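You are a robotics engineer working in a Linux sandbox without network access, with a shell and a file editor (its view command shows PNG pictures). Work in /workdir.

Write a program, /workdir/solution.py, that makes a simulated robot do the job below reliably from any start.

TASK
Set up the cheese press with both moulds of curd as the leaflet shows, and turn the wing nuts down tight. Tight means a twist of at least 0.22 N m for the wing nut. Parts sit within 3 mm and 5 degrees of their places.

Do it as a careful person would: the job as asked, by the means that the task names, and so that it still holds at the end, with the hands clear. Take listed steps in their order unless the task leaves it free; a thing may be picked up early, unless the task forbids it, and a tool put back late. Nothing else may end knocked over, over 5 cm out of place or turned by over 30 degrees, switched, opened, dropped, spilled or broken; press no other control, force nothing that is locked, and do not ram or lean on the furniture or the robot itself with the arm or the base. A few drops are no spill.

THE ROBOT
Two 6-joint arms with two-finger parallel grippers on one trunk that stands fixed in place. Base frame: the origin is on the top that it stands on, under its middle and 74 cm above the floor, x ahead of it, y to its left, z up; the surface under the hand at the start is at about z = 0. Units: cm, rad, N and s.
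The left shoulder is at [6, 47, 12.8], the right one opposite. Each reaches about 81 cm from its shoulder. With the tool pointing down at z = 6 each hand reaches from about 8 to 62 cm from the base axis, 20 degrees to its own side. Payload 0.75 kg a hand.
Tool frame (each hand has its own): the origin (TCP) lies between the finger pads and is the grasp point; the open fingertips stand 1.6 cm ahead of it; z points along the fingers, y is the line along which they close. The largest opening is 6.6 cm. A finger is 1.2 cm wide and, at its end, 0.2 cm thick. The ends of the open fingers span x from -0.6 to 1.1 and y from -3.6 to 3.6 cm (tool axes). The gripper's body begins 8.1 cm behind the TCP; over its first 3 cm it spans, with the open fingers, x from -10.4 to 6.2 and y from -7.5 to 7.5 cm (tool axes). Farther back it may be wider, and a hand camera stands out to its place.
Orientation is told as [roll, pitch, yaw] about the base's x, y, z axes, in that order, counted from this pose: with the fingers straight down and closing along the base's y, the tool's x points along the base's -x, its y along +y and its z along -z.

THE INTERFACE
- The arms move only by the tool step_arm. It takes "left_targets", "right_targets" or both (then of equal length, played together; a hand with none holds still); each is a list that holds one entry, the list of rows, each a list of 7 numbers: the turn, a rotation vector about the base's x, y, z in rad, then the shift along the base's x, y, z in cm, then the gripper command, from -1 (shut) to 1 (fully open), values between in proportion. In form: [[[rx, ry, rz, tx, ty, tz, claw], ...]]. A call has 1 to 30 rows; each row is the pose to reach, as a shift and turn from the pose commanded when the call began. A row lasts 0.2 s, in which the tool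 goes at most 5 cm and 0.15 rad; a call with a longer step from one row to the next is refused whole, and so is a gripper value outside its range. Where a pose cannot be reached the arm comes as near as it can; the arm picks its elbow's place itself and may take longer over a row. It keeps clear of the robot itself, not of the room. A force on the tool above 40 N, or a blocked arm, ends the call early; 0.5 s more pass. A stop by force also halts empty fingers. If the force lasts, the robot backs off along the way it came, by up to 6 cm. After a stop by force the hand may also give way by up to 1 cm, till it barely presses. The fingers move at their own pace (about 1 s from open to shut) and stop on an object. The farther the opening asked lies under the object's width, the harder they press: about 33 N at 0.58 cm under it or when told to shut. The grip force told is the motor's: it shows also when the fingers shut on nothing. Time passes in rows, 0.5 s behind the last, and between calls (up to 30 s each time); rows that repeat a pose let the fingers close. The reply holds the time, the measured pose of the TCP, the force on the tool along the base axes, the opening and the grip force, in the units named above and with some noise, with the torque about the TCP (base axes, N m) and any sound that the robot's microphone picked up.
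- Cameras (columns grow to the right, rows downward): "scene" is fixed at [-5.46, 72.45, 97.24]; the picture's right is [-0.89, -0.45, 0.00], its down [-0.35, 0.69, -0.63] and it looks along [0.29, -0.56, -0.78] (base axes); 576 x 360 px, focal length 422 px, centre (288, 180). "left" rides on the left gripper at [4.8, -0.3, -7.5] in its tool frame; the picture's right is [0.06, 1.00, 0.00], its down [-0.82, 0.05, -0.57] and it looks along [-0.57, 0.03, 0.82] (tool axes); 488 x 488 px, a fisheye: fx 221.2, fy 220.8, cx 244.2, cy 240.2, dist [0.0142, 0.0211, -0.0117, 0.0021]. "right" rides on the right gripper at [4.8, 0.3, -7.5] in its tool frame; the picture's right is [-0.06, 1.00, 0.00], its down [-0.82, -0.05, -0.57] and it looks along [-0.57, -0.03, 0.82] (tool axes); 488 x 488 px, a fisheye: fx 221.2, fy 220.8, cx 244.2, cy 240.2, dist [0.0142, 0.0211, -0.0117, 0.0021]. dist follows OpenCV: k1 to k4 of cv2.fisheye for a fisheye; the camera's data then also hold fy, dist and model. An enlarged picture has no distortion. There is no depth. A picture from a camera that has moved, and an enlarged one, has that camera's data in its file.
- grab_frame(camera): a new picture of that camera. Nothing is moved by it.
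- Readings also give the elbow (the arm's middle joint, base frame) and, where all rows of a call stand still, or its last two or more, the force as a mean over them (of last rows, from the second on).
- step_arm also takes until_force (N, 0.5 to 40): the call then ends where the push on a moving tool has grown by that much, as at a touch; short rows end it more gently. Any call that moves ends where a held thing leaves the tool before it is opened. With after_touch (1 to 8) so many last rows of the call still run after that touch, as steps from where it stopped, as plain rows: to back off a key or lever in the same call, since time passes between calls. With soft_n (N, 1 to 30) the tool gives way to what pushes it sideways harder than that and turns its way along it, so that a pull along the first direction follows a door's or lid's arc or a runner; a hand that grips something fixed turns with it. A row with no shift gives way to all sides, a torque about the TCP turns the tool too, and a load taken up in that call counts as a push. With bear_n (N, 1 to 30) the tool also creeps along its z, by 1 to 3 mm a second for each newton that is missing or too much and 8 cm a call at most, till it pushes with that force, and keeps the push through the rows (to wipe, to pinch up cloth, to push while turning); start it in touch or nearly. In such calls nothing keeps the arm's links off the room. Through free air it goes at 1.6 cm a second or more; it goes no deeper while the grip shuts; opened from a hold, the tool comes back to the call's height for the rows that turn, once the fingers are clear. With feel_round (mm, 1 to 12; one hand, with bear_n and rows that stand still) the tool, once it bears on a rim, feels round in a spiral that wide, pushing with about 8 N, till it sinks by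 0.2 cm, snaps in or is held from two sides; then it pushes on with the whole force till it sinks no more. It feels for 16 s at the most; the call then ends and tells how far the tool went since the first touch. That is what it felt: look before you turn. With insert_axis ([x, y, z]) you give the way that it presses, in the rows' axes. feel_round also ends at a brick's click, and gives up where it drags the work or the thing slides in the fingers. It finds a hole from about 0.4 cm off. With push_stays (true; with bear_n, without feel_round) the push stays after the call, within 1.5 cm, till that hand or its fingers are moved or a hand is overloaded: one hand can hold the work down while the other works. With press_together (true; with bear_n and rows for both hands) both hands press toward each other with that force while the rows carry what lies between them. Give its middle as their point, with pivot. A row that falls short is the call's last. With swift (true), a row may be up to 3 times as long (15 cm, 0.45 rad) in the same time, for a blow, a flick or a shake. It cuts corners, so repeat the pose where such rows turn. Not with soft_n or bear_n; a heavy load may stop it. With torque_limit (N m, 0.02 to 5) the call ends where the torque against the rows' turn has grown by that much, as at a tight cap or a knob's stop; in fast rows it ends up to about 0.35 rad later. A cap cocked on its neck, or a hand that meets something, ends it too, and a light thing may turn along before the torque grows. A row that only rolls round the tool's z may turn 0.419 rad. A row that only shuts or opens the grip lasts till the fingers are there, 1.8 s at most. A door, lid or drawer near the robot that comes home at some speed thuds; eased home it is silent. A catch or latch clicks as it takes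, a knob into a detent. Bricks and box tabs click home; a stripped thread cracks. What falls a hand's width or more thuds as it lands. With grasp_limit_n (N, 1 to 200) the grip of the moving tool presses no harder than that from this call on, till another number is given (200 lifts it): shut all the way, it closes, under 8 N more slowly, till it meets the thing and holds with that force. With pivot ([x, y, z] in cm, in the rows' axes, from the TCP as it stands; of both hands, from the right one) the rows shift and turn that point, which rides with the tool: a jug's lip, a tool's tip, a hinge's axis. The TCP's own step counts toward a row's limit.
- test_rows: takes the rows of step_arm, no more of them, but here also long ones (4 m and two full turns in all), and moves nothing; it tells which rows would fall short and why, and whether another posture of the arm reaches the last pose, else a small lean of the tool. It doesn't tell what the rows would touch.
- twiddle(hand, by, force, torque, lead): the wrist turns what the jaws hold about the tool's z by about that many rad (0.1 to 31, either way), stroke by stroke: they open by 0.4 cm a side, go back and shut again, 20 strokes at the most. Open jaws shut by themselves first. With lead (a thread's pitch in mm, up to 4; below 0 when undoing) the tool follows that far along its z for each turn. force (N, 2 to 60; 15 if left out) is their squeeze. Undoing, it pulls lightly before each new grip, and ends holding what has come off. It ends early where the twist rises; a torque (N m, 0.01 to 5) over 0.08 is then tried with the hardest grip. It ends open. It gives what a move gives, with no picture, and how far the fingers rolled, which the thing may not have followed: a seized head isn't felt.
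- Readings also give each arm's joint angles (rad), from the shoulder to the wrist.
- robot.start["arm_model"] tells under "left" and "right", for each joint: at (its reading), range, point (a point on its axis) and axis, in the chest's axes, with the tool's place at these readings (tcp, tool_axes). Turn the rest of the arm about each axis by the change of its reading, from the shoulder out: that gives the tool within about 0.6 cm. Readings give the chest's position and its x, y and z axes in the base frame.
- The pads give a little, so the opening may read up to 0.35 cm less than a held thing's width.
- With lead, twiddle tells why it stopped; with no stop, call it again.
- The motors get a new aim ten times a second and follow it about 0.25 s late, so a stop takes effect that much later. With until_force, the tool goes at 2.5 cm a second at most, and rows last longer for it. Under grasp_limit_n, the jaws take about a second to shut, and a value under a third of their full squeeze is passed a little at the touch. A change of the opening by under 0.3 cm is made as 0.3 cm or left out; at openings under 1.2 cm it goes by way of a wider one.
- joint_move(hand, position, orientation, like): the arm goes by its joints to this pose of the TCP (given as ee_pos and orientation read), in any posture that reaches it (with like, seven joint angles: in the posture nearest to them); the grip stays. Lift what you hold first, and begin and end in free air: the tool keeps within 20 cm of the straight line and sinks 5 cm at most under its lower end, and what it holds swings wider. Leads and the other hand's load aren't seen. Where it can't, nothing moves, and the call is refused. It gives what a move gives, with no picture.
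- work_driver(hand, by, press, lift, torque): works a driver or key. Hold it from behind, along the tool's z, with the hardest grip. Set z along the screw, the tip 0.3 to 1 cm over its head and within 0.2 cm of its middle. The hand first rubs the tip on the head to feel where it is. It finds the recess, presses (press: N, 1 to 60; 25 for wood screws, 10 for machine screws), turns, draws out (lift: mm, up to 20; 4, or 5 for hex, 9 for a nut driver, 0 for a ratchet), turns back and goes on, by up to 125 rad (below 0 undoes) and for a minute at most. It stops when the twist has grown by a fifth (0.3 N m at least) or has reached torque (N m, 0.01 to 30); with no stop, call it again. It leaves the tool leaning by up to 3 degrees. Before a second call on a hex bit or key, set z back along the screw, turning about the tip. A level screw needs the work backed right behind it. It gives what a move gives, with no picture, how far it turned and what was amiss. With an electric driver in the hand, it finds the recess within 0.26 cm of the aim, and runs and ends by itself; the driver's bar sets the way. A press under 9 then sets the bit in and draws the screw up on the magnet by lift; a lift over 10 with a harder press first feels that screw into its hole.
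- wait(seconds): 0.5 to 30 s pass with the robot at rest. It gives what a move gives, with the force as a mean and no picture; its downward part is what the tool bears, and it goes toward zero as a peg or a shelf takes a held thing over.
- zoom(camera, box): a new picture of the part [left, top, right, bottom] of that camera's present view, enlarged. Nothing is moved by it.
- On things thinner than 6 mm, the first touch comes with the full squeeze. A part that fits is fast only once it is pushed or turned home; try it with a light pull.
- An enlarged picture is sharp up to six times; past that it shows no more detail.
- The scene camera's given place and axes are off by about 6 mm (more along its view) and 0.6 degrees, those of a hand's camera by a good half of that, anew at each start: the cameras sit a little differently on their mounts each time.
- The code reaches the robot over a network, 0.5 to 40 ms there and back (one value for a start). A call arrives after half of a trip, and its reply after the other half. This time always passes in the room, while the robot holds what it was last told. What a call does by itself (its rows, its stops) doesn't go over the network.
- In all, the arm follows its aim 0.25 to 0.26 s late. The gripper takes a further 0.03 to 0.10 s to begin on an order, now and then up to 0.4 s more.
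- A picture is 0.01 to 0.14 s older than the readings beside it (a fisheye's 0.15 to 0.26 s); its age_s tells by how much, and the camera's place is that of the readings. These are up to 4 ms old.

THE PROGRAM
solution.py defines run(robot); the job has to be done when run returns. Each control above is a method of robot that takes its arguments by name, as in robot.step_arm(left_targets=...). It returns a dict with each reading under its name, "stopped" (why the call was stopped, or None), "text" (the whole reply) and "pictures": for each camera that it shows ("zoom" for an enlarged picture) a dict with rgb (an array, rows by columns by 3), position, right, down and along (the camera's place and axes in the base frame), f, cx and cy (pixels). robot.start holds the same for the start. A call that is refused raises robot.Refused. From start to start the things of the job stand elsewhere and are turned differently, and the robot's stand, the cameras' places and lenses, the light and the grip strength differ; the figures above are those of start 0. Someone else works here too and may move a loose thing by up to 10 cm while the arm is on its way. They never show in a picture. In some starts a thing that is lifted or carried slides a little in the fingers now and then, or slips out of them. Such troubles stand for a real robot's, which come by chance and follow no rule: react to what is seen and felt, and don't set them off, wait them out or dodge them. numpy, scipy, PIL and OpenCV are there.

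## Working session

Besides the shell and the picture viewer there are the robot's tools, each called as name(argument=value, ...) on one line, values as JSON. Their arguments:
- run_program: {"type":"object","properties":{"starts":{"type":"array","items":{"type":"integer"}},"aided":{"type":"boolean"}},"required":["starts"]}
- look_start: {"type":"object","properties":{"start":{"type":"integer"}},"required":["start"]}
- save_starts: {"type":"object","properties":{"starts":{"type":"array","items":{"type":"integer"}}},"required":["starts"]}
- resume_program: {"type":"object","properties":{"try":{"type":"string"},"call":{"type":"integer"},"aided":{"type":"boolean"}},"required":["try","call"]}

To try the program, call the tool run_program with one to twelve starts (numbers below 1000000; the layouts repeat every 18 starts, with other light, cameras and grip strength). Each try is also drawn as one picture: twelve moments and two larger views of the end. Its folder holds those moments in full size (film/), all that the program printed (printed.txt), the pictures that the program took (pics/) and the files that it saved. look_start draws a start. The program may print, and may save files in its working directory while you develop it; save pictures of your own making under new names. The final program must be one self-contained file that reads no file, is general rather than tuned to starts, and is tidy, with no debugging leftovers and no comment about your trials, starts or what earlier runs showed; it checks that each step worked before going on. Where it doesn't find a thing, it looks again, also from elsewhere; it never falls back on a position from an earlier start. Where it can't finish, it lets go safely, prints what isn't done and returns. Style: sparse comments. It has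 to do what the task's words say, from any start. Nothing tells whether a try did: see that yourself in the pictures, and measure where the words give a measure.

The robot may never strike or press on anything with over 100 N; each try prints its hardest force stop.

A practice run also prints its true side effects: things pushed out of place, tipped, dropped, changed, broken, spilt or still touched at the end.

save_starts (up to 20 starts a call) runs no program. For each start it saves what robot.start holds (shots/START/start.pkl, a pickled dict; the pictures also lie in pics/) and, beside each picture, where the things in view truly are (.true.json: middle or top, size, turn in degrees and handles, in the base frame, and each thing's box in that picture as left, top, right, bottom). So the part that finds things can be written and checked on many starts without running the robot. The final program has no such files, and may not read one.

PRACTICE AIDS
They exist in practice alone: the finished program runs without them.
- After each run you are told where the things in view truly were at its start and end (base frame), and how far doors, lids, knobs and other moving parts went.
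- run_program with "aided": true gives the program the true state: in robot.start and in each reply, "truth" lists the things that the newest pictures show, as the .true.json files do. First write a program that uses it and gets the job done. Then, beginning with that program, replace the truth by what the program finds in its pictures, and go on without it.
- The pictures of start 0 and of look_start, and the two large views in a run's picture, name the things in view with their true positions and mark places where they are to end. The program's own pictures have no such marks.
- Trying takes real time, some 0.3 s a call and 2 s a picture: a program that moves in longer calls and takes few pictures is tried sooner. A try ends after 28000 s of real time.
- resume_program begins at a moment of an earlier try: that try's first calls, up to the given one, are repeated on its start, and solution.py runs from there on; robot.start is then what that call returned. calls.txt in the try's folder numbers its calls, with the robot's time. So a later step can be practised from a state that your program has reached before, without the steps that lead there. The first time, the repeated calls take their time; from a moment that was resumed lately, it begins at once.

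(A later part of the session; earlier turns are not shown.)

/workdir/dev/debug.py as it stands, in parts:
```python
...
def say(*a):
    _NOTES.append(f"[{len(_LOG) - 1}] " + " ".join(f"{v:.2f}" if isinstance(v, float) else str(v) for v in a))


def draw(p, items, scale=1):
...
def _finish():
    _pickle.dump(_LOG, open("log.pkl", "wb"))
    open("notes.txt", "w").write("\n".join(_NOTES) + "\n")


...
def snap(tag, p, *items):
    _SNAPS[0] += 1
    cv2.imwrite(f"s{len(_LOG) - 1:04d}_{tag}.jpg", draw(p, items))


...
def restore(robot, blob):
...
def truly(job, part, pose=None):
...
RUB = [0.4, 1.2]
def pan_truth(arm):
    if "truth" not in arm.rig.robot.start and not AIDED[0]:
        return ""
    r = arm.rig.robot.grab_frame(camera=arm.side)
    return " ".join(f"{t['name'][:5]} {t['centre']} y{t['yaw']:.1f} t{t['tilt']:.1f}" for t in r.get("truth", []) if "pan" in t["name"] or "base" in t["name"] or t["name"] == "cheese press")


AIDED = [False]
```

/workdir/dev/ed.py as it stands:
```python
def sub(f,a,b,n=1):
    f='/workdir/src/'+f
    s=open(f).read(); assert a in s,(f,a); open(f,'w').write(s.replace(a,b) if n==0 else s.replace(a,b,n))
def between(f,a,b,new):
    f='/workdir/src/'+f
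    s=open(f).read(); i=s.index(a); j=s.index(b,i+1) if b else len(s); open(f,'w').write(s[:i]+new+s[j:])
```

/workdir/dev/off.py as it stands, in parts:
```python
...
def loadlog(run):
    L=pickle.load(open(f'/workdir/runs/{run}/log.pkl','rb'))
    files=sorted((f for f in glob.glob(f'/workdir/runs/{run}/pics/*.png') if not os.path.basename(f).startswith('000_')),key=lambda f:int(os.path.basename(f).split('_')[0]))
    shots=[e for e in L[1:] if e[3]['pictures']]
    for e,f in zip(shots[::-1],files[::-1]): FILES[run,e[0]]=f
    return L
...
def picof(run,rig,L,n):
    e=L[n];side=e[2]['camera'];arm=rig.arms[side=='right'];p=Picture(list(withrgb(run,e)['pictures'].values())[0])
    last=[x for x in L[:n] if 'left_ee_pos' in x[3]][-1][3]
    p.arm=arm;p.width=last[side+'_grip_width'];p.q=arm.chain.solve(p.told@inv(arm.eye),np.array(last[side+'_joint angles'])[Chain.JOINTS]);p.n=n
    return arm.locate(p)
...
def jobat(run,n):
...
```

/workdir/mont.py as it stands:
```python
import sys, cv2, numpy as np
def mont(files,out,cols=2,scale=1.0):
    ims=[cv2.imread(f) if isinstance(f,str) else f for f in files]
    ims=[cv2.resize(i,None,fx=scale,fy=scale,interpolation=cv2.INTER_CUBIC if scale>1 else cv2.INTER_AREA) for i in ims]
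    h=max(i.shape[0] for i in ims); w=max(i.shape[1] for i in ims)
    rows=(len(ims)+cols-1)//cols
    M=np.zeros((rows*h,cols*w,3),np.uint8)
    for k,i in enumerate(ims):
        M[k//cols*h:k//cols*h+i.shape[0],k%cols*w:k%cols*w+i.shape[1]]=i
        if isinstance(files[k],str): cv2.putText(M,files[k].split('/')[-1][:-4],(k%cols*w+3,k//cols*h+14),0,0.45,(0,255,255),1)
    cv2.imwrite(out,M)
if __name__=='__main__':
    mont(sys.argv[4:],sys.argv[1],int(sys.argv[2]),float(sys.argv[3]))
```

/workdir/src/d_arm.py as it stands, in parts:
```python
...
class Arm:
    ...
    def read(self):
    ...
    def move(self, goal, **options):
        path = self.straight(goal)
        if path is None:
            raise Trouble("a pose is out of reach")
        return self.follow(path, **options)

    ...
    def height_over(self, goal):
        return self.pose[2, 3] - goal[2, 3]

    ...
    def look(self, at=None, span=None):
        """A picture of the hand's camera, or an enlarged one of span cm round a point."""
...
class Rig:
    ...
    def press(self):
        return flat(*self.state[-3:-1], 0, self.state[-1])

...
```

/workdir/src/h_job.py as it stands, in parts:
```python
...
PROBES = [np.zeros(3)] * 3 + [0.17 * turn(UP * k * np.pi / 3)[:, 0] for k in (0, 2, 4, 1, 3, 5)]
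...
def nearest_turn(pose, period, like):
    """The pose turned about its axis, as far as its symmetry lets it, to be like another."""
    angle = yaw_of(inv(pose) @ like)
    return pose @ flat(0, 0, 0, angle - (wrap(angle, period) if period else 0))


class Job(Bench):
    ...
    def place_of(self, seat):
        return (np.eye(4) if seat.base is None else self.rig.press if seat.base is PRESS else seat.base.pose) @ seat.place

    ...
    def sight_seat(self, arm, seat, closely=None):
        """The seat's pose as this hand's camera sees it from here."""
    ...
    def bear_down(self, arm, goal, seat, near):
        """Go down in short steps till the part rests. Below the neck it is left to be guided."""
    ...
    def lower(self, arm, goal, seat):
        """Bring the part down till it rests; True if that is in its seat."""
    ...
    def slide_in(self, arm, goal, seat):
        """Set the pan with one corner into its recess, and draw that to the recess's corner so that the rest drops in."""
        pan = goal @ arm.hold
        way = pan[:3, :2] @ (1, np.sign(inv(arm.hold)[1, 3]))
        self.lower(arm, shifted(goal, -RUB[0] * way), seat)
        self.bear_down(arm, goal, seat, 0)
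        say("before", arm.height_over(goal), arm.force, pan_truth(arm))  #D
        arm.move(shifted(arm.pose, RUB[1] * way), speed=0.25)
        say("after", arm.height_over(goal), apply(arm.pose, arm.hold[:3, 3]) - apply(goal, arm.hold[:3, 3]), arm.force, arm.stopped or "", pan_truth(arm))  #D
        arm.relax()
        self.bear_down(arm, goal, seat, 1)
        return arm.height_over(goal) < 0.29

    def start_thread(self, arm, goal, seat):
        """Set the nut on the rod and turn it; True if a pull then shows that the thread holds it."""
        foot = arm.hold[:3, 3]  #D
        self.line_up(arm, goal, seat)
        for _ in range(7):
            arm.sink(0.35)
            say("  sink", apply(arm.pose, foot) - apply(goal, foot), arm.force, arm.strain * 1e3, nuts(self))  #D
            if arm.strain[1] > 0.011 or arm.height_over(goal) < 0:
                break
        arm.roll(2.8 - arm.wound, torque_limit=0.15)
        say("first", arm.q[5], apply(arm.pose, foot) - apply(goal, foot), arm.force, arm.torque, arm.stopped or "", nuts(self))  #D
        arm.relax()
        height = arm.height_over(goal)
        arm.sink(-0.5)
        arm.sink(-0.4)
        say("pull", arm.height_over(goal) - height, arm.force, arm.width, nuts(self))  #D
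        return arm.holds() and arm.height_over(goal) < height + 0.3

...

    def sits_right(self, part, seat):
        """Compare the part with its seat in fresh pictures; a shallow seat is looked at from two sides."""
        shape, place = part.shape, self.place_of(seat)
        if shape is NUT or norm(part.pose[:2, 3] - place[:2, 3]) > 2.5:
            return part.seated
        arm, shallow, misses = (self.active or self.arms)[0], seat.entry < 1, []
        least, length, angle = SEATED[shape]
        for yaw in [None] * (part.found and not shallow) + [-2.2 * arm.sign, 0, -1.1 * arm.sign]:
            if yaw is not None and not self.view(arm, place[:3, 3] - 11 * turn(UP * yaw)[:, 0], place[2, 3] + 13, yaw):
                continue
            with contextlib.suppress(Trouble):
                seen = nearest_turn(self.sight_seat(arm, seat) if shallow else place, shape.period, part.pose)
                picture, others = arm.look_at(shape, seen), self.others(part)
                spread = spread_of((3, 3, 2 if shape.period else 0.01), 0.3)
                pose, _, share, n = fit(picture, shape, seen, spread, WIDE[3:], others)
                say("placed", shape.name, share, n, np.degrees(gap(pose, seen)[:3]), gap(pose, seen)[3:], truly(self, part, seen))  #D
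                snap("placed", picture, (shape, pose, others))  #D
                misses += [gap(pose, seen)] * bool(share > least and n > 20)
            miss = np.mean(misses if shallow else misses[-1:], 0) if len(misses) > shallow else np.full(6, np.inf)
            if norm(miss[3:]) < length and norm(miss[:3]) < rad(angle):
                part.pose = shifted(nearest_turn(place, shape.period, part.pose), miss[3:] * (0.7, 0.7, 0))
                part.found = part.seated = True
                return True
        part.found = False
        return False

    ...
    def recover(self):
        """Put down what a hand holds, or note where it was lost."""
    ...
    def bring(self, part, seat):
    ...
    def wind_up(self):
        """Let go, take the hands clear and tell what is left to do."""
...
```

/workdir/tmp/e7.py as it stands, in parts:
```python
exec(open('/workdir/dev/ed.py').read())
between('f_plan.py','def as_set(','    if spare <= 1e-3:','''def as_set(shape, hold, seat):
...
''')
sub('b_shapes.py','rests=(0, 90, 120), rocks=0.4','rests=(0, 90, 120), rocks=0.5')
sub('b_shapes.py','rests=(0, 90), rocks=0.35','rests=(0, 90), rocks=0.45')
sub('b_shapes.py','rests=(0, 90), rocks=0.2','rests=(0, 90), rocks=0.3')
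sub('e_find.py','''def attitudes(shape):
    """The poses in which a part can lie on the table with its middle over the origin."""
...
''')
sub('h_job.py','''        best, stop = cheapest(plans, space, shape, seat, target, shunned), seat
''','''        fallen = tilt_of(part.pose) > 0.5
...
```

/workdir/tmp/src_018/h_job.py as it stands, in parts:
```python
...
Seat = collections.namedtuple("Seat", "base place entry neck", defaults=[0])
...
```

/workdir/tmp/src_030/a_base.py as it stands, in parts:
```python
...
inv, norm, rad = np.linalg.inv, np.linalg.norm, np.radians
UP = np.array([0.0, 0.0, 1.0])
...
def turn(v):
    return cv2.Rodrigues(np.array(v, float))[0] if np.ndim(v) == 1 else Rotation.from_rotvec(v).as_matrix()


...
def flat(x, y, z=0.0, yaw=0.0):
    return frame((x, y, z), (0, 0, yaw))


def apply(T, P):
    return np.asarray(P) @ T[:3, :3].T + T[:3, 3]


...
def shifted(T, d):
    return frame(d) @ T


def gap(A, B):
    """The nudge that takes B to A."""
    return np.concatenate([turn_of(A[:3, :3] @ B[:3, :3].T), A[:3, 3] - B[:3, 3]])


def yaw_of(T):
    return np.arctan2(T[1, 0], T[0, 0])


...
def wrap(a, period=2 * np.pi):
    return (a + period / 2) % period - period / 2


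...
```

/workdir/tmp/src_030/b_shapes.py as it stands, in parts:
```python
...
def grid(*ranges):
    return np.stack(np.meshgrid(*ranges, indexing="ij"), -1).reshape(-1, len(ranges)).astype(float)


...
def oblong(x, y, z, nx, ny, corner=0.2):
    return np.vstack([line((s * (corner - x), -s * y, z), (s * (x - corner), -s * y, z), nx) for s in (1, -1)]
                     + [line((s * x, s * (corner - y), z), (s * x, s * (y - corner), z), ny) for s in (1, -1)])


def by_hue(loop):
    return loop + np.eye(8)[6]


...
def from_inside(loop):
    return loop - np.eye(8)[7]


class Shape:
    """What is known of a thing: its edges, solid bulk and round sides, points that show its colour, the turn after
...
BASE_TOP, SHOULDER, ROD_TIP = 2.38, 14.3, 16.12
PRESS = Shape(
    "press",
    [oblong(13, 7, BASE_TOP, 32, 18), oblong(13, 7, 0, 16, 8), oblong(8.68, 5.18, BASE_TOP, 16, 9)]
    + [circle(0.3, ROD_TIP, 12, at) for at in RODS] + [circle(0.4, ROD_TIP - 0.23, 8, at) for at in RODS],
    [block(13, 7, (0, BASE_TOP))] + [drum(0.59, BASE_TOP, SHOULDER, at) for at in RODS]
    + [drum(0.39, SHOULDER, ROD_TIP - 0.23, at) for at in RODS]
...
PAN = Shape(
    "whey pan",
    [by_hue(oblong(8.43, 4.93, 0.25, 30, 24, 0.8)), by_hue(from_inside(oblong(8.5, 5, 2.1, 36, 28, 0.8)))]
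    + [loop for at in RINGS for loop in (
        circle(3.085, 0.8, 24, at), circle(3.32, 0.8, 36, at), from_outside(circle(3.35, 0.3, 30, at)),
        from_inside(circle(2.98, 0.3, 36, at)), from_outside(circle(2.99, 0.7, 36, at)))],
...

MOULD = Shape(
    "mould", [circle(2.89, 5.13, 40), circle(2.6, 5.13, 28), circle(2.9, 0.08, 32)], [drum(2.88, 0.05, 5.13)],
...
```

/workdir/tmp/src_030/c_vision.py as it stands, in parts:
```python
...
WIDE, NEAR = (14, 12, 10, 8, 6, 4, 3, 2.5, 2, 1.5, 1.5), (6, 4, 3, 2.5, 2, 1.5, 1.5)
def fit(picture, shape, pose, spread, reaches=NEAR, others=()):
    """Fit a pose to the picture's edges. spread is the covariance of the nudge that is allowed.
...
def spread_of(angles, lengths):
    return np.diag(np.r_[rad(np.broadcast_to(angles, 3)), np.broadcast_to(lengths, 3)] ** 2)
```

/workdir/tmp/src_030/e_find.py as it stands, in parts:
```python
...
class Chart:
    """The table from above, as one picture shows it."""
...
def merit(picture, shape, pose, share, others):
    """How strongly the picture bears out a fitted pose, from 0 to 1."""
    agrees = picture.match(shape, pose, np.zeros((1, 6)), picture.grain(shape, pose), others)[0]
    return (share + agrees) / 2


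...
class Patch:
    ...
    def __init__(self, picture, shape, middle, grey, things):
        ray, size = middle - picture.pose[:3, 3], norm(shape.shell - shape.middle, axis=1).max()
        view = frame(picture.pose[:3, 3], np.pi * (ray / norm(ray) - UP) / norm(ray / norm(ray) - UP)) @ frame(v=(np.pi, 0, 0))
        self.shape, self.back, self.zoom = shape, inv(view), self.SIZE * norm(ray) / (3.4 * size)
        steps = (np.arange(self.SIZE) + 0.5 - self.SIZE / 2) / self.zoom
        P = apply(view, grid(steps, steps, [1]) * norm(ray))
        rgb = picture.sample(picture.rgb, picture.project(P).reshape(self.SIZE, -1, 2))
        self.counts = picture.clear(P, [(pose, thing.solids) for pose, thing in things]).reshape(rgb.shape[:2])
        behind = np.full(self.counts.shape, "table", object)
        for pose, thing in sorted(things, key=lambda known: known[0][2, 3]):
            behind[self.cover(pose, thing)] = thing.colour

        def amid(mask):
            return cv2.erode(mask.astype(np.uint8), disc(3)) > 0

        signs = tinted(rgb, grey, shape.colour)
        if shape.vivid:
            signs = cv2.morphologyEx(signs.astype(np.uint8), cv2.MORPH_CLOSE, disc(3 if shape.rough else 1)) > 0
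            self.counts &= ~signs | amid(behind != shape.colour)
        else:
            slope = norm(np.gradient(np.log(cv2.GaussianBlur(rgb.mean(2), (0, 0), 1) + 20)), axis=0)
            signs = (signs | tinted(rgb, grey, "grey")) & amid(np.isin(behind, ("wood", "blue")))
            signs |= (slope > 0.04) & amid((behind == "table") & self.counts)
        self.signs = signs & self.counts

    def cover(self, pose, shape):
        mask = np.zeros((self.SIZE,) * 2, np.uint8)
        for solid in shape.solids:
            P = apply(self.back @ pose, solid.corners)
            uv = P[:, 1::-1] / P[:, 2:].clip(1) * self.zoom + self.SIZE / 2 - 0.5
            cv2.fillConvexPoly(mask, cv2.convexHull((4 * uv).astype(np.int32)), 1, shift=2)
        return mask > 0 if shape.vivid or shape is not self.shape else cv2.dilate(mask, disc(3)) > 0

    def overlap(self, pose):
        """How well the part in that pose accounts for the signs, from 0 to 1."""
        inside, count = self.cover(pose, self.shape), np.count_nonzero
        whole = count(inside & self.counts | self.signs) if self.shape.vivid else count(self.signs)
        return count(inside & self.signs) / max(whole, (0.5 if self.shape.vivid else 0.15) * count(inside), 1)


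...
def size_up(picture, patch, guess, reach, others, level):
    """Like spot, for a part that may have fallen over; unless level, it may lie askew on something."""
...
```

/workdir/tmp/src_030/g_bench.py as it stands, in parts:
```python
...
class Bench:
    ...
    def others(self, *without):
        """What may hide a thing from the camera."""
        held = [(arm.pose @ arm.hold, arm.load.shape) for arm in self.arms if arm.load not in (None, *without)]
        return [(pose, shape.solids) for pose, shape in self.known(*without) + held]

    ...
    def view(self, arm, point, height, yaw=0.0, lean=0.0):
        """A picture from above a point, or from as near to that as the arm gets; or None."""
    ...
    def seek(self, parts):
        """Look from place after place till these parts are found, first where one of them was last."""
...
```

```bash
cd /workdir && python - <<'EOF'
exec(open('/workdir/dev/ed.py').read())
between('h_job.py', '        self.lower(arm, shifted(goal, -RUB[0] * way), seat)', '    def start_thread', '''        self.lower(arm, shifted(goal, -RUB[0] * way), seat)
        say("before", arm.height_over(goal), arm.force, pan_truth(arm))  #D
        arm.move(shifted(arm.pose, RUB[1] * way - RUB[2] * UP), speed=0.25)
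        say("after", arm.height_over(goal), apply(arm.pose, arm.hold[:3, 3]) - apply(goal, arm.hold[:3, 3]), arm.force, arm.stopped or "", pan_truth(arm))  #D
        self.bear_down(arm, goal, seat, 1)
        say("pressed", arm.height_over(goal), arm.force, pan_truth(arm))  #D
        return arm.height_over(goal) < 0.35

''')
sub('b_shapes.py', '''MOULD = Shape(''', '''RIM = Shape("rim", [by_hue(from_inside(oblong(8.5, 5, 2.1, 40, 30, 0.8)))], [])

MOULD = Shape(''')
sub('h_job.py', '''    def sits_right(self, part, seat):
''', '''    def lies_flush(self, arm, pan, seat):
        """From above, the pan's rim shows whether an edge of it still rests on the base."""
        across = wrap(yaw_of(self.rig.press) + np.pi / 2, np.pi)
        for height, yaw in ((12, across), (15, across), (18, across - arm.sign)):
            with contextlib.suppress(Trouble):
                if self.view(arm, self.rig.press[:3, 3] - 1.5 * turn(UP * yaw)[:, 0], height, yaw):
                    seen, picture = nearest_turn(self.sight_seat(arm, seat), np.pi, pan.pose), arm.look()
                    pose, _, share, n = fit(picture, RIM, seen, spread_of(4, 0.6), WIDE, self.others(pan))
                    raised = apply(inv(seen) @ pose, grid((-8.5, 8.5), (-5, 5), [0]))[:, 2]
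                    say("flush", share, n, raised, np.degrees(gap(pose, seen)[:3]), gap(pose, seen)[3:], truly(self, pan, seen))  #D
                    snap("flush", picture, (RIM, pose, self.others(pan)))  #D
                    if share > 0.7 and n > 80:
                        pan.pose = self.place_of(seat) @ inv(self.place_of(seat)) @ pose

    def sits_right(self, part, seat):
''')
EOF
sed -i 's/^RUB = .*/RUB = [0.4, 1.2, 0.3]/' dev/debug.py
cat > dev/main_pan.py <<'EOF'


def run(robot):
    job = restore(robot, _BLOB)
    AIDED[0] = True
    try:
        pan, = [p for p in job.parts if p.shape is PAN]
        seat = Seat(PRESS, flat(0, 0, 1.8), BASE_TOP - 1.8)
        slide = job.slide_in
        for off in ((0, 0), (0.4, 0, 1), (0.25, 0), (-0.4, 0, 1), (-0.25, 0), (0, 0.45, 1), (0, 0.25), (0, -0.4, 1), (0, -0.25), (-0.2, -0.2), (0.2, -0.2)):
            say("OFFSET", off)
            PROBES[:] = [job.rig.press[:3, :2] @ off[:2]] * 3
            job.slide_in = (lambda *a: job.lower(*a) or True) if len(off) > 2 else slide
            for _ in range(3):
                try:
                    job.seek([pan])
                    job.bring(pan, seat)
                    say("RESULT ok", pan_truth(job.active[0]))
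                    job.lies_flush(job.active[0], pan, seat)
                    break
                except Trouble as t:
                    say("RESULT", t)
                    job.recover()
    except Trouble as t:
        print("TROUBLE", t)
        say("TROUBLE", t)
    finally:
        try:
            job.wind_up()
        finally:
            _finish()
EOF
./resume.sh 030_start165 65 dev/main_pan.py
```

```text
2101 solution.py
```

resume_program(try="030_start165", call=65, aided=true)

```text
start 165: the program ran to its end; ended at 837 s after 293 calls; force stops 0; side effects: none; picture: runs/033_start165/film.png
truly, at the start (base frame, cm): whey pan middle [12.7, 18.2, 1.2], turned -124.0 degrees; press bar middle [36.9, -30.2, 1.0], turned -118.0 degrees; cheese mould middle [34.8, 18.0, 2.6], turned -89.0 degrees; follower middle [26.0, 32.6, 2.0], turned -93.0 degrees; press spring middle [18.6, -24.4, 1.5], turned -95.0 degrees; spring collar middle [19.1, -28.9, 0.5], turned -81.0 degrees; cheese mould middle [26.7, 22.1, 2.6], turned -107.0 degrees; follower middle [34.7, 31.5, 2.0], turned -54.0 degrees; press spring middle [23.5, -22.1, 1.5], turned -70.0 degrees; spring collar middle [23.7, -29.6, 0.5], turned -83.0 degrees; wing nut middle [4.9, -32.8, 1.3], turned -60.0 degrees; wing nut middle [20.6, -41.7, 1.3], turned -66.0 degrees; leaflet middle [54.8, 31.1, 13.3], turned -94.0 degrees; water jug middle [63.0, -50.0, 10.5], turned -75.0 degrees
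truly, at the end (base frame, cm): whey pan middle [24.9, 0.1, 3.0], turned -90.0 degrees; press bar middle [36.9, -30.2, 1.0], turned -118.0 degrees; cheese mould middle [34.8, 18.0, 2.6], turned -89.0 degrees; follower middle [26.0, 32.6, 2.0], turned -93.0 degrees; press spring middle [18.6, -24.4, 1.5], turned -95.0 degrees; spring collar middle [19.1, -28.9, 0.5], turned -81.0 degrees; cheese mould middle [26.7, 22.1, 2.6], turned -107.0 degrees; follower middle [34.7, 31.5, 2.0], turned -54.0 degrees; press spring middle [23.5, -22.1, 1.5], turned -70.0 degrees; spring collar middle [23.7, -29.6, 0.5], turned -83.0 degrees; wing nut middle [4.9, -32.8, 1.3], turned -60.0 degrees; wing nut middle [20.6, -41.7, 1.3], turned -66.0 degrees; leaflet middle [54.8, 31.1, 13.3], turned -94.0 degrees
Not in place: 1 x whey pan, 1 x bar, 2 x follower, 2 x mould, 2 x spring, 2 x collar, 2 x wing nut
```

```bash
cd /workdir && grep -v -E "settle|hold whey|  down" runs/033_start165/notes.txt | cut -c1-200
```

```text
[0] OFFSET (0, 0)
[0] plan whey pan left 2.92 0.28 lean 0.00 0.00  [ 8.06 20.71  2.51]
[5] confirm whey pan [12.54 18.56  1.2 ] 56.41 0.81 0.81 true [12.7, 18.2, 1.2] y-124 t0
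[10] take [-0.12  0.05 -0.16]
[19] seat press 1.00 38 [0.11 0.01 0.1 ]
[26] entry 0.58 [-0.23 -0.09  0.2 ] [0.04 0.02 0.63] [-0.1 -0.3  5.9]
[29] before 0.50 [-1.1  1.9  9.3] whey  [25.4, -0.6, 3.7] y-90.0 t2.0
[31] after 0.09 [0.01 0.28 0.13] [  6.5 -15.2  -1. ]  whey  [24.9, 0.1, 3.1] y-90.0 t1.0
[34] pressed -0.05 [ 3.4 -6.5 12.5] whey  [24.9, 0.1, 3.0] y-90.0 t0.0
[38] RESULT ok whey  [24.9, 0.1, 3.0] y-90.0 t0.0
[43] seat press 0.94 134 [0.09 0.03 0.09]
[44] flush 1.00 128 [0.18 0.17 0.18 0.17] [ 0.   -0.06 -0.05] [-0.09  0.09  0.18] true [24.9, 0.1, 3.0] y-90 t0
[47] seat press 0.86 189 [0.04 0.08 0.19]
[48] flush 1.00 140 [0.13 0.11 0.09 0.07] [-0.14 -0.1  -0.04] [-0.07  0.06  0.1 ] true [24.9, 0.1, 3.0] y-90 t0
[51] seat press 0.95 123 [0.04 0.01 0.14]
[52] flush 1.00 140 [0.19 0.16 0.27 0.25] [ 0.28 -0.14  0.1 ] [-0.07  0.1   0.22] true [24.9, 0.1, 3.0] y-90 t0
[52] OFFSET (0.4, 0, 1)
[52] plan whey pan right 3.83 0.28 lean 0.00 0.48  [19.72  0.43  4.81]
[59] sized whey pan [25.48  0.82  1.73] 90.51 5.27 0.59 0.08 0.70 true [24.9, 0.1, 3.0] y-90 t0
[59] RESULT the whey pan is not where it was
[62] lead [24.57  0.21  3.6 ] 0.00 1.61
[63] sized whey pan [24.52  0.21  3.21] 90.09 0.55 0.77 0.08 0.87 true [24.9, 0.1, 3.0] y-90 t0
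[63] plan whey pan right 4.15 0.28 lean 0.00 0.55  [19.68  0.46  4.68]
[67] sized whey pan [25.27  0.76  1.94] 91.81 5.62 0.53 0.08 0.67 true [24.9, 0.1, 3.0] y-90 t0
[67] RESULT the whey pan is not where it was
[70] lead [24.52  0.2   3.6 ] 0.00 1.62
[71] sized whey pan [24.52  0.22  3.21] 90.09 0.38 0.75 0.08 0.86 true [24.9, 0.1, 3.0] y-90 t0
[71] plan whey pan right 4.25 0.28 lean 0.00 0.38  [19.68  0.47  4.65]
[75] sized whey pan [25.2   0.53  2.13] 92.14 7.10 0.61 0.08 0.68 true [24.9, 0.1, 3.0] y-90 t0
[75] RESULT the whey pan is not where it was
[75] OFFSET (0.25, 0)
[78] lead [24.53  0.22  3.6 ] 0.00 1.60
[79] sized whey pan [24.5   0.2   3.22] 90.14 0.43 0.76 0.08 0.87 true [24.9, 0.1, 3.0] y-90 t0
[79] plan whey pan right 4.18 0.28 lean 0.00 0.43  [19.66  0.45  4.67]
[83] sized whey pan [24.96 -0.05  2.6 ] 90.25 0.48 0.67 0.08 0.61 true [24.9, 0.1, 3.0] y-90 t0
[83] RESULT the whey pan is not where it was
[86] lead [24.51  0.2   3.6 ] 0.00 1.61
[87] sized whey pan [24.53  0.21  3.21] 90.11 0.24 0.77 0.08 0.87 true [24.9, 0.1, 3.0] y-90 t0
[87] plan whey pan right 4.20 0.28 lean 0.00 0.24  [19.68  0.46  4.66]
[91] sized whey pan [25.19  0.63  2.12] 91.92 7.40 0.56 0.08 0.64 true [24.9, 0.1, 3.0] y-90 t0
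[91] RESULT the whey pan is not where it was
[94] lead [24.53  0.21  3.6 ] 0.00 1.61
[95] sized whey pan [24.52  0.21  3.22] 90.11 0.20 0.75 0.08 0.85 true [24.9, 0.1, 3.0] y-90 t0
[95] plan whey pan right 4.19 0.28 lean 0.00 0.20  [19.67  0.45  4.66]
[99] sized whey pan [25.25  0.58  1.7 ] 89.70 5.34 0.53 0.08 0.65 true [24.9, 0.1, 3.0] y-90 t0
[99] RESULT the whey pan is not where it was
[99] OFFSET (-0.4, 0, 1)
[102] lead [24.52  0.21  3.6 ] 0.00 1.61
[103] sized whey pan [24.51  0.24  3.23] 90.09 0.40 0.77 0.08 0.87 true [24.9, 0.1, 3.0] y-90 t0
[103] plan whey pan right 4.11 0.28 lean 0.00 0.40  [19.67  0.49  4.69]
[107] sized whey pan [25.06  0.73  2.01] 89.14 8.01 0.60 0.08 0.68 true [24.9, 0.1, 3.0] y-90 t0
[107] RESULT the whey pan is not where it was
[110] lead [24.51  0.23  3.6 ] 0.00 1.62
[111] sized whey pan [24.49  0.22  3.23] 90.07 0.40 0.76 0.08 0.87 true [24.9, 0.1, 3.0] y-90 t0
[111] plan whey pan right 4.22 0.28 lean 0.00 0.40  [19.64  0.47  4.66]
[115] sized whey pan [25.22  0.65  2.06] 92.31 6.16 0.58 0.08 0.70 true [24.9, 0.1, 3.0] y-90 t0
[115] RESULT the whey pan is not where it was
[118] lead [24.5   0.22  3.6 ] 0.00 1.62
[119] sized whey pan [24.53  0.21  3.22] 90.12 0.30 0.76 0.08 0.87 true [24.9, 0.1, 3.0] y-90 t0
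[119] plan whey pan right 4.22 0.28 lean 0.00 0.30  [19.69  0.45  4.66]
[123] sized whey pan [25.12  0.65  2.07] 88.26 7.13 0.57 0.08 0.66 true [24.9, 0.1, 3.0] y-90 t0
[123] RESULT the whey pan is not where it was
[123] OFFSET (-0.25, 0)
[126] lead [24.54  0.2   3.6 ] 0.00 1.62
[127] sized whey pan [24.49  0.19  3.22] 90.12 0.27 0.78 0.08 0.88 true [24.9, 0.1, 3.0] y-90 t0
[127] plan whey pan right 4.15 0.28 lean 0.00 0.27  [19.65  0.44  4.67]
[131] sized whey pan [25.26  0.63  2.  ] 91.02 7.32 0.63 0.08 0.71 true [24.9, 0.1, 3.0] y-90 t0
[131] RESULT the whey pan is not where it was
[134] lead [24.5   0.19  3.6 ] 0.00 1.62
[135] sized whey pan [24.51  0.21  3.22] 90.14 0.45 0.77 0.08 0.86 true [24.9, 0.1, 3.0] y-90 t0
[135] plan whey pan right 4.27 0.28 lean 0.00 0.45  [19.66  0.46  4.65]
[139] sized whey pan [25.19  0.55  2.14] 92.48 6.64 0.60 0.08 0.69 true [24.9, 0.1, 3.0] y-90 t0
[139] RESULT the whey pan is not where it was
[142] lead [24.52  0.2   3.6 ] 0.00 1.62
[143] sized whey pan [24.52  0.23  3.19] 90.07 0.42 0.76 0.08 0.87 true [24.9, 0.1, 3.0] y-90 t0
[143] plan whey pan right 4.32 0.28 lean 0.00 0.42  [19.68  0.48  4.63]
[147] sized whey pan [25.13  0.63  2.11] 91.24 8.52 0.63 0.08 0.69 true [24.9, 0.1, 3.0] y-90 t0
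[147] RESULT the whey pan is not where it was
[147] OFFSET (0, 0.45, 1)
[150] lead [24.53  0.22  3.6 ] 0.00 1.61
[151] sized whey pan [24.51  0.23  3.19] 90.16 0.41 0.77 0.08 0.88 true [24.9, 0.1, 3.0] y-90 t0
[151] plan whey pan right 4.31 0.28 lean 0.00 0.41  [19.66  0.48  4.63]
[155] sized whey pan [25.02  0.32  2.47] 92.91 10.03 0.65 0.08 0.66 true [24.9, 0.1, 3.0] y-90 t0
[155] RESULT the whey pan is not where it was
[158] lead [24.51  0.22  3.6 ] 0.00 1.60
[159] sized whey pan [24.51  0.21  3.2 ] 90.11 0.54 0.77 0.08 0.87 true [24.9, 0.1, 3.0] y-90 t0
[159] plan whey pan right 4.41 0.28 lean 0.00 0.54  [19.65  0.46  4.62]
[163] sized whey pan [25.4   0.82  1.74] 90.44 5.54 0.58 0.08 0.70 true [24.9, 0.1, 3.0] y-90 t0
[163] RESULT the whey pan is not where it was
[166] lead [24.52  0.21  3.6 ] 0.00 1.62
[167] sized whey pan [24.52  0.22  3.2 ] 90.12 0.59 0.76 0.08 0.87 true [24.9, 0.1, 3.0] y-90 t0
[167] plan whey pan right 4.33 0.28 lean 0.00 0.59  [19.67  0.47  4.63]
[171] sized whey pan [25.35  0.48  2.04] 91.88 6.63 0.67 0.08 0.70 true [24.9, 0.1, 3.0] y-90 t0
[171] RESULT the whey pan is not where it was
[171] OFFSET (0, 0.25)
[174] lead [24.53  0.21  3.6 ] 0.00 1.63
[175] sized whey pan [24.52  0.21  3.22] 90.12 0.21 0.77 0.08 0.87 true [24.9, 0.1, 3.0] y-90 t0
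[175] plan whey pan right 4.20 0.28 lean 0.00 0.21  [19.68  0.45  4.66]
[179] sized whey pan [25.25  0.65  2.  ] 91.35 7.01 0.58 0.08 0.67 true [24.9, 0.1, 3.0] y-90 t0
[179] RESULT the whey pan is not where it was
[182] lead [24.53  0.21  3.6 ] 0.00 1.61
[183] sized whey pan [24.52  0.18  3.21] 90.11 0.35 0.77 0.08 0.87 true [24.9, 0.1, 3.0] y-90 t0
[183] plan whey pan right 4.24 0.28 lean 0.00 0.35  [19.67  0.43  4.65]
[187] sized whey pan [25.21  0.54  2.1 ] 91.56 7.76 0.63 0.08 0.66 true [24.9, 0.1, 3.0] y-90 t0
[187] RESULT the whey pan is not where it was
[190] lead [24.52  0.17  3.6 ] 0.00 1.61
[191] sized whey pan [24.52  0.23  3.2 ] 90.17 0.39 0.76 0.08 0.86 true [24.9, 0.1, 3.0] y-90 t0
[191] plan whey pan right 4.24 0.28 lean 0.00 0.39  [19.67  0.47  4.65]
[195] sized whey pan [25.19  0.67  2.  ] 91.30 7.08 0.58 0.08 0.66 true [24.9, 0.1, 3.0] y-90 t0
[195] RESULT the whey pan is not where it was
[195] OFFSET (0, -0.4, 1)
[198] lead [24.52  0.22  3.6 ] 0.00 1.62
[199] sized whey pan [24.5   0.23  3.2 ] 90.12 0.28 0.77 0.08 0.87 true [24.9, 0.1, 3.0] y-90 t0
[199] plan whey pan right 4.21 0.28 lean 0.00 0.28  [19.66  0.48  4.66]
[203] sized whey pan [24.76  1.03  2.  ] 90.13 9.20 0.49 0.08 0.66 true [24.9, 0.1, 3.0] y-90 t0
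[203] RESULT the whey pan is not where it was
[206] lead [24.5   0.22  3.6 ] 0.00 1.63
[207] sized whey pan [24.52  0.24  3.19] 90.12 0.39 0.76 0.08 0.87 true [24.9, 0.1, 3.0] y-90 t0
[207] plan whey pan right 4.31 0.28 lean 0.00 0.39  [19.67  0.49  4.63]
[211] sized whey pan [25.41  0.81  1.78] 90.62 5.68 0.56 0.08 0.67 true [24.9, 0.1, 3.0] y-90 t0
[211] RESULT the whey pan is not where it was
[214] lead [24.52  0.23  3.6 ] 0.00 1.62
[215] sized whey pan [24.5   0.22  3.2 ] 90.13 0.43 0.76 0.08 0.87 true [24.9, 0.1, 3.0] y-90 t0
[215] plan whey pan right 4.21 0.28 lean 0.00 0.43  [19.66  0.47  4.66]
[219] sized whey pan [24.96  0.34  2.29] 89.71 4.95 0.54 0.08 0.60 true [24.9, 0.1, 3.0] y-90 t0
[219] RESULT the whey pan is not where it was
[219] OFFSET (0, -0.25)
[222] lead [24.5   0.21  3.6 ] 0.00 1.62
[223] sized whey pan [24.5   0.23  3.21] 90.11 0.39 0.76 0.08 0.88 true [24.9, 0.1, 3.0] y-90 t0
[223] plan whey pan right 4.25 0.28 lean 0.00 0.39  [19.65  0.48  4.65]
[227] sized whey pan [25.22  0.7   2.02] 91.80 6.45 0.56 0.08 0.65 true [24.9, 0.1, 3.0] y-90 t0
[227] RESULT the whey pan is not where it was
[230] lead [24.51  0.22  3.6 ] 0.00 1.62
[231] sized whey pan [24.54  0.21  3.22] 90.14 0.26 0.76 0.08 0.87 true [24.9, 0.1, 3.0] y-90 t0
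[231] plan whey pan right 4.13 0.28 lean 0.00 0.26  [19.7   0.46  4.68]
[235] sized whey pan [25.23  0.66  2.01] 90.87 7.95 0.62 0.08 0.67 true [24.9, 0.1, 3.0] y-90 t0
[235] RESULT the whey pan is not where it was
[238] lead [24.54  0.21  3.6 ] 0.00 1.61
[239] sized whey pan [24.54  0.22  3.2 ] 90.13 0.49 0.77 0.08 0.87 true [24.9, 0.1, 3.0] y-90 t0
[239] plan whey pan right 4.19 0.28 lean 0.00 0.49  [19.7   0.47  4.67]
[243] sized whey pan [25.19  0.67  2.03] 91.75 6.63 0.57 0.08 0.69 true [24.9, 0.1, 3.0] y-90 t0
[243] RESULT the whey pan is not where it was
[243] OFFSET (-0.2, -0.2)
[246] lead [24.53  0.21  3.6 ] 0.00 1.62
[247] sized whey pan [24.52  0.21  3.19] 90.11 0.41 0.76 0.08 0.86 true [24.9, 0.1, 3.0] y-90 t0
[247] plan whey pan right 4.33 0.28 lean 0.00 0.41  [19.67  0.46  4.63]
[251] sized whey pan [25.08  0.75  1.98] 89.40 8.05 0.56 0.08 0.64 true [24.9, 0.1, 3.0] y-90 t0
[251] RESULT the whey pan is not where it was
[254] lead [24.53  0.2   3.6 ] 0.00 1.62
[255] sized whey pan [24.52  0.19  3.2 ] 90.12 0.46 0.76 0.08 0.87 true [24.9, 0.1, 3.0] y-90 t0
[255] plan whey pan right 4.36 0.28 lean 0.00 0.46  [19.67  0.44  4.63]
[259] sized whey pan [25.08  0.59  2.19] 92.06 7.83 0.61 0.08 0.71 true [24.9, 0.1, 3.0] y-90 t0
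[259] RESULT the whey pan is not where it was
[262] lead [24.53  0.19  3.6 ] 0.00 1.62
[263] sized whey pan [24.51  0.22  3.22] 90.10 0.54 0.77 0.08 0.88 true [24.9, 0.1, 3.0] y-90 t0
[263] plan whey pan right 4.22 0.28 lean 0.00 0.54  [19.67  0.47  4.66]
[267] sized whey pan [25.22  0.58  2.09] 91.94 7.19 0.60 0.08 0.67 true [24.9, 0.1, 3.0] y-90 t0
[267] RESULT the whey pan is not where it was
[267] OFFSET (0.2, -0.2)
[270] lead [24.52  0.21  3.6 ] 0.00 1.61
[271] sized whey pan [24.53  0.22  3.21] 90.09 0.24 0.76 0.08 0.86 true [24.9, 0.1, 3.0] y-90 t0
[271] plan whey pan right 4.18 0.28 lean 0.00 0.24  [19.69  0.46  4.67]
[275] sized whey pan [25.14  0.67  2.  ] 88.81 7.22 0.54 0.08 0.65 true [24.9, 0.1, 3.0] y-90 t0
[275] RESULT the whey pan is not where it was
[278] lead [24.53  0.21  3.6 ] 0.00 1.61
[279] sized whey pan [24.51  0.2   3.22] 90.13 0.34 0.76 0.08 0.87 true [24.9, 0.1, 3.0] y-90 t0
[279] plan whey pan right 4.16 0.28 lean 0.00 0.34  [19.67  0.45  4.67]
[283] sized whey pan [25.25  0.6   2.01] 90.91 7.99 0.65 0.08 0.69 true [24.9, 0.1, 3.0] y-90 t0
[283] RESULT the whey pan is not where it was
[286] lead [24.51  0.19  3.6 ] 0.00 1.61
[287] sized whey pan [24.51  0.25  3.23] 90.11 0.32 0.76 0.08 0.86 true [24.9, 0.1, 3.0] y-90 t0
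[287] plan whey pan right 4.04 0.28 lean 0.00 0.32  [19.67  0.49  4.72]
[291] sized whey pan [25.18  0.82  1.97] 91.37 6.62 0.56 0.08 0.70 true [24.9, 0.1, 3.0] y-90 t0
[291] RESULT the whey pan is not where it was
```

```bash
cd /workdir && ls runs/033_start165/*.jpg | head -20 && python mont.py tmp/a.png 3 1 runs/033_start165/s0044_flush.jpg runs/033_start165/s0059_sized.jpg runs/033_start165/s0063_sized.jpg
```

```text
runs/033_start165/s0005_confirm.jpg
runs/033_start165/s0013_hold.jpg
runs/033_start165/s0018_hold.jpg
runs/033_start165/s0019_seat.jpg
runs/033_start165/s0043_seat.jpg
runs/033_start165/s0044_flush.jpg
runs/033_start165/s0047_seat.jpg
runs/033_start165/s0048_flush.jpg
runs/033_start165/s0051_seat.jpg
runs/033_start165/s0052_flush.jpg
runs/033_start165/s0059_sized.jpg
runs/033_start165/s0063_sized.jpg
runs/033_start165/s0067_sized.jpg
runs/033_start165/s0071_sized.jpg
runs/033_start165/s0075_sized.jpg
runs/033_start165/s0079_sized.jpg
runs/033_start165/s0083_sized.jpg
runs/033_start165/s0087_sized.jpg
runs/033_start165/s0091_sized.jpg
runs/033_start165/s0095_sized.jpg
```

View /workdir/tmp/a.png

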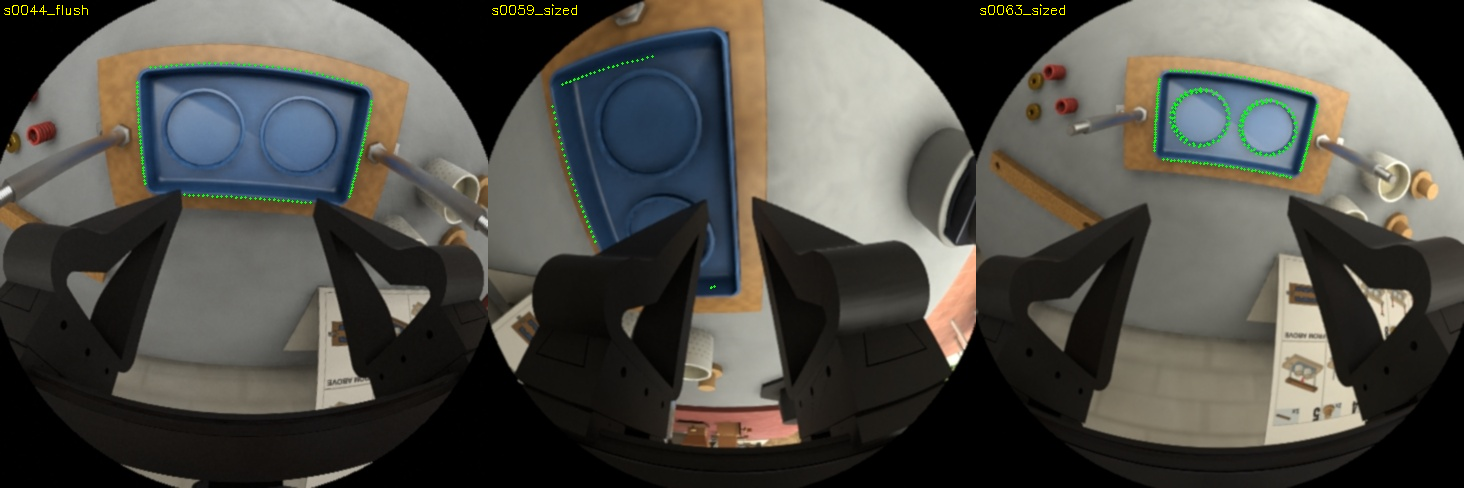

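```bash
cd /workdir && cat dev/off.py; cat dev/t26.py | head -50; ls runs/033_start165 runs/033_start165/pics | grep -v jpg | head -20
```

```text
import sys,pickle,glob,os; sys.path[:0]=['/workdir','/workdir/dev']
exec(''.join(open(f).read() for f in sorted(glob.glob('/workdir/src/*.py')))+open('/workdir/dev/debug.py').read())
from mont import mont
from scipy.optimize import least_squares
def loadlog(run):
    L=pickle.load(open(f'/workdir/runs/{run}/log.pkl','rb'))
    files=sorted((f for f in glob.glob(f'/workdir/runs/{run}/pics/*.png') if not os.path.basename(f).startswith('000_')),key=lambda f:int(os.path.basename(f).split('_')[0]))
    shots=[e for e in L[1:] if e[3]['pictures']]
    for e,f in zip(shots[::-1],files[::-1]): FILES[run,e[0]]=f
    return L
FILES={}
def withrgb(run,entry):
    n,name,k,r=entry;r=dict(r);r['pictures']={c:dict(p,rgb=cv2.imread(FILES[run,n] if n else f'/workdir/runs/{run}/pics/000_{c}.png')[:,:,::-1].copy()) for c,p in r['pictures'].items()};return r
def rigof(run,state):
    L=loadlog(run)
    class R: start=withrgb(run,L[0])
    rig=Rig(R);rig.state=state
    for a in rig.arms: a.errors=state[rig.share(a)[:-3]]
    return rig,L
def picof(run,rig,L,n):
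    e=L[n];side=e[2]['camera'];arm=rig.arms[side=='right'];p=Picture(list(withrgb(run,e)['pictures'].values())[0])
    last=[x for x in L[:n] if 'left_ee_pos' in x[3]][-1][3]
    p.arm=arm;p.width=last[side+'_grip_width'];p.q=arm.chain.solve(p.told@inv(arm.eye),np.array(last[side+'_joint angles'])[Chain.JOINTS]);p.n=n
    return arm.locate(p)
def survey(run):
    state,views=pickle.load(open(f'/workdir/runs/{run}/views.pkl','rb'))
    rig,L=rigof(run,state)
    return rig,[(tag,picof(run,rig,L,n)) for tag,n in views]
import json
def truth(start):
    f=glob.glob(f'/workdir/shots/{start%18}/**/*scene*.true.json',recursive=True)[0]
    return json.load(open(f))
class End(Exception): pass
class Replay:
    Refused=type('Refused',(Exception,),{})
    def __init__(self,run,stop=10**9):
        self.run,self.L,self.n,self.stop=run,loadlog(run),0,stop; self.start=withrgb(run,self.L[0]); _LOG[:]=[self.L[0]]
    def __getattr__(self,name):
        def call(**k):
            self.n+=1
            if self.n>=len(self.L) or self.n>self.stop or self.L[self.n][1]!=name: raise End(f'{self.n} {name}')
            _LOG.append(self.L[self.n])
            return withrgb(self.run,self.L[self.n])
        return call
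def replay(run,stop=10**9):
    os.makedirs('/workdir/tmp/r',exist_ok=True); os.chdir('/workdir/tmp/r')
    job=Job(Replay(run,stop))
    try: job.work()
    except (End,Trouble) as e: print('ended',repr(e)); job.tb=e.__traceback__
    os.chdir('/workdir')
    return job
def pic(job,n):
    r=job.rig.robot; return picof(r.run,job.rig,r.L,n)
def sub(f,a,b,n=1):
    s=open(f).read(); assert a in s,(f,a); open(f,'w').write(s.replace(a,b) if n==0 else s.replace(a,b,n))
def jobat(run,n):
    import base64
    S=pickle.load(open(f'/workdir/runs/{run}/states.pkl','rb'))
    class R: start={'pictures':{}}; Refused=Exception
    _LOG[:]=[]
    job=restore(R,base64.b64encode(pickle.dumps(S[n]))); job.L=loadlog(run); job.run=run
    job.pic=lambda k: picof(run,job.rig,job.L,k)
    return job
exec(open('/workdir/dev/off.py').read())
job=jobat('029_start155',646); part=[p for p in job.parts if p.shape is NUT and not p.seated][0]
for dx in (0,0.5,1,1.5,2,2.5,3):
    seat=Seat(PRESS,flat(*RODS[1],15.3),ROD_TIP-15.3,SHOULDER-15.3)
    job.rig.state[-3]=30.57+dx*2
    c,stop=job.choose(part,seat); print(job.place_of(seat)[:2,3],c.arm and c.arm.side,c.cost,stop is seat)
job=jobat('029_start154',[k for k in pickle.load(open('runs/029_start154/states.pkl','rb')) if k<=453][-1]); part=[p for p in job.parts if p.shape is COLLAR and not p.seated][0]
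for at in RODS:
    seat=Seat(PRESS,flat(*at,14.3),ROD_TIP-14.3,0)
    c,stop=job.choose(part,seat); print(job.place_of(seat)[:2,3],c.arm and c.arm.side,c.cost,stop is seat)
runs/033_start165:
calls.txt
film
film.png
log.pkl
notes.txt
pics
printed.txt
solution.py

runs/033_start165/pics:
081_zoom.json
081_zoom.png
087_left.json
087_left.png
096_left.json
096_left.png
103_left.json
103_left.png
104_left.json
```

```bash
cd /workdir && cat > dev/t27.py <<'EOF'
exec(open('/workdir/dev/off.py').read())
os.chdir('/workdir/tmp')
job=jobat('030_start165',65); run='033_start165'; L=loadlog(run)
pan,=[p for p in job.parts if p.shape is PAN]
true=job.rig.press@flat(0,0,1.8)
for n in (59,63,67,83):
    p=picof(run,job.rig,L,n); job.grey.setdefault(p.arm,Chart(p,0,job.others()).grey)
    pan.found=False
    patch=job.patch(p,pan,apply(true,PAN.middle)); others=job.others(pan)
    pose,_,share,k=fit(p,PAN,true,spread_of(2,0.4),WIDE[3:],others)
    print(n,'fit',share,k,np.degrees(gap(pose,true)[:3]),gap(pose,true)[3:],'merit',merit(p,PAN,pose,share,others),'overlap',patch.overlap(pose),patch.overlap(true))
    pose,worth=size_up(p,patch,true,1.6,others,False)
    print('  size_up',worth,np.degrees(gap(pose,true)[:3]),gap(pose,true)[3:],patch.overlap(pose))
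    if n==59:
        im=np.dstack([patch.signs*255,patch.counts*255,patch.cover(true,PAN)*255]).astype(np.uint8)
        cv2.imwrite('b.png',np.hstack([cv2.resize(im,(488,488),interpolation=0),draw(p,[(PAN,true,others)])]))
EOF
python dev/t27.py
```

```text
59 fit 0.8167539267015707 191 [ 0.03 -0.36 -0.12] [-0.14  0.04  0.17] merit 0.8314486620756887 overlap 0.5155393053016454 0.5280898876404494
  size_up 0.5512118093002693 [ 1.94 -6.44  1.4 ] [ 0.81  0.58 -0.98] 0.5878833208676141
63 fit 0.8262548262548263 259 [-0.46 -0.   -0.  ] [-0.08  0.09  0.21] merit 0.8662023853750007 overlap 0.8952504879635654 0.9124668435013262
  size_up 0.7832828972964415 [-0.45 -0.01 -0.  ] [-0.08  0.09  0.21] 0.8952504879635654
67 fit 0.7707006369426752 157 [ 0.22 -0.44  0.02] [-0.13  0.02  0.17] merit 0.7942475743636647 overlap 0.5291970802919708 0.5427323767935122
  size_up 0.6445996742563939 [ 0.06  0.08 -0.  ] [ 0.34 -0.16 -0.34] 0.5555555555555556
83 fit 0.7848101265822784 158 [ 0.33 -0.62  0.12] [-0.12  0.02  0.14] merit 0.8030487573806002 overlap 0.5240443896424167 0.5349276274386406
  size_up 0.5165185056852836 [-2.77 -6.09 -2.23] [ 0.69  0.42 -0.88] 0.5773195876288659
```

View /workdir/tmp/b.png

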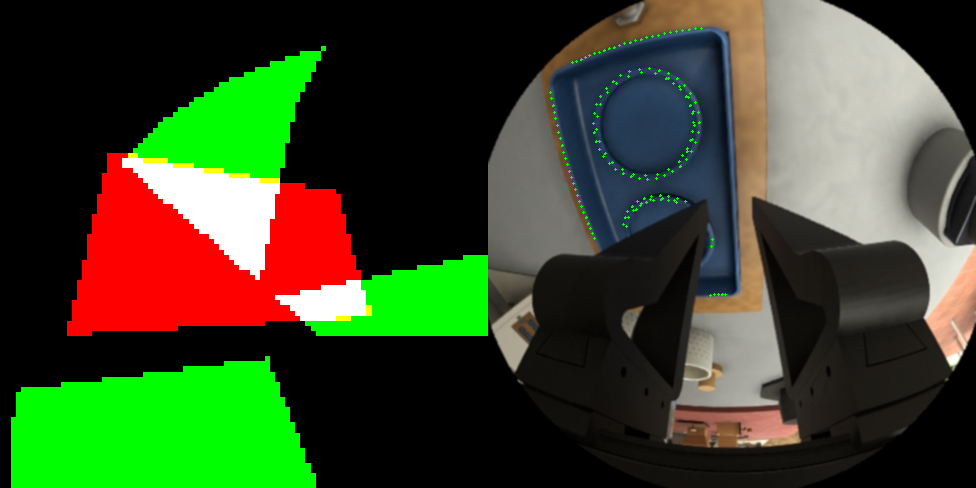

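```bash
cd /workdir && python - <<'EOF'
exec(open('/workdir/dev/ed.py').read())
sub('e_find.py', '''        P = apply(view, grid(steps, steps, [1]) * norm(ray))
''', '''        P = apply(view, grid(steps, steps, [1]) * norm(ray))
        if shape.radius > 4:
            P = view[:3, 3] + (P - view[:3, 3]) / np.maximum(1, (P[:, 2:] - view[2, 3]) / min(ray[2], -1))
''')
EOF
python dev/t27.py
```

```text
59 fit 0.8167539267015707 191 [ 0.03 -0.36 -0.12] [-0.14  0.04  0.17] merit 0.8314486620756887 overlap 0.936923076923077 0.9520816967792616
  size_up 0.7814640588922953 [ 0.01 -0.34 -0.12] [-0.14  0.04  0.18] 0.936923076923077
63 fit 0.8262548262548263 259 [-0.46 -0.   -0.  ] [-0.08  0.09  0.21] merit 0.8662023853750007 overlap 0.8860918816865954 0.9089735313105229
  size_up 0.7767387318371843 [-0.39  0.05 -0.  ] [-0.08  0.09  0.2 ] 0.8860918816865954
67 fit 0.7707006369426752 157 [ 0.22 -0.44  0.02] [-0.13  0.02  0.17] merit 0.7942475743636647 overlap 0.9328703703703703 0.9541864139020537
  size_up 0.7803672773562916 [ 0.08 -0.44 -0.11] [-0.14  0.03  0.18] 0.9328703703703703
83 fit 0.7848101265822784 158 [ 0.33 -0.62  0.12] [-0.12  0.02  0.14] merit 0.8030487573806002 overlap 0.9252336448598131 0.9466135458167331
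  size_up 0.7641995307919437 [ 0.35 -0.65  0.13] [-0.12  0.02  0.14] 0.9252336448598131
```

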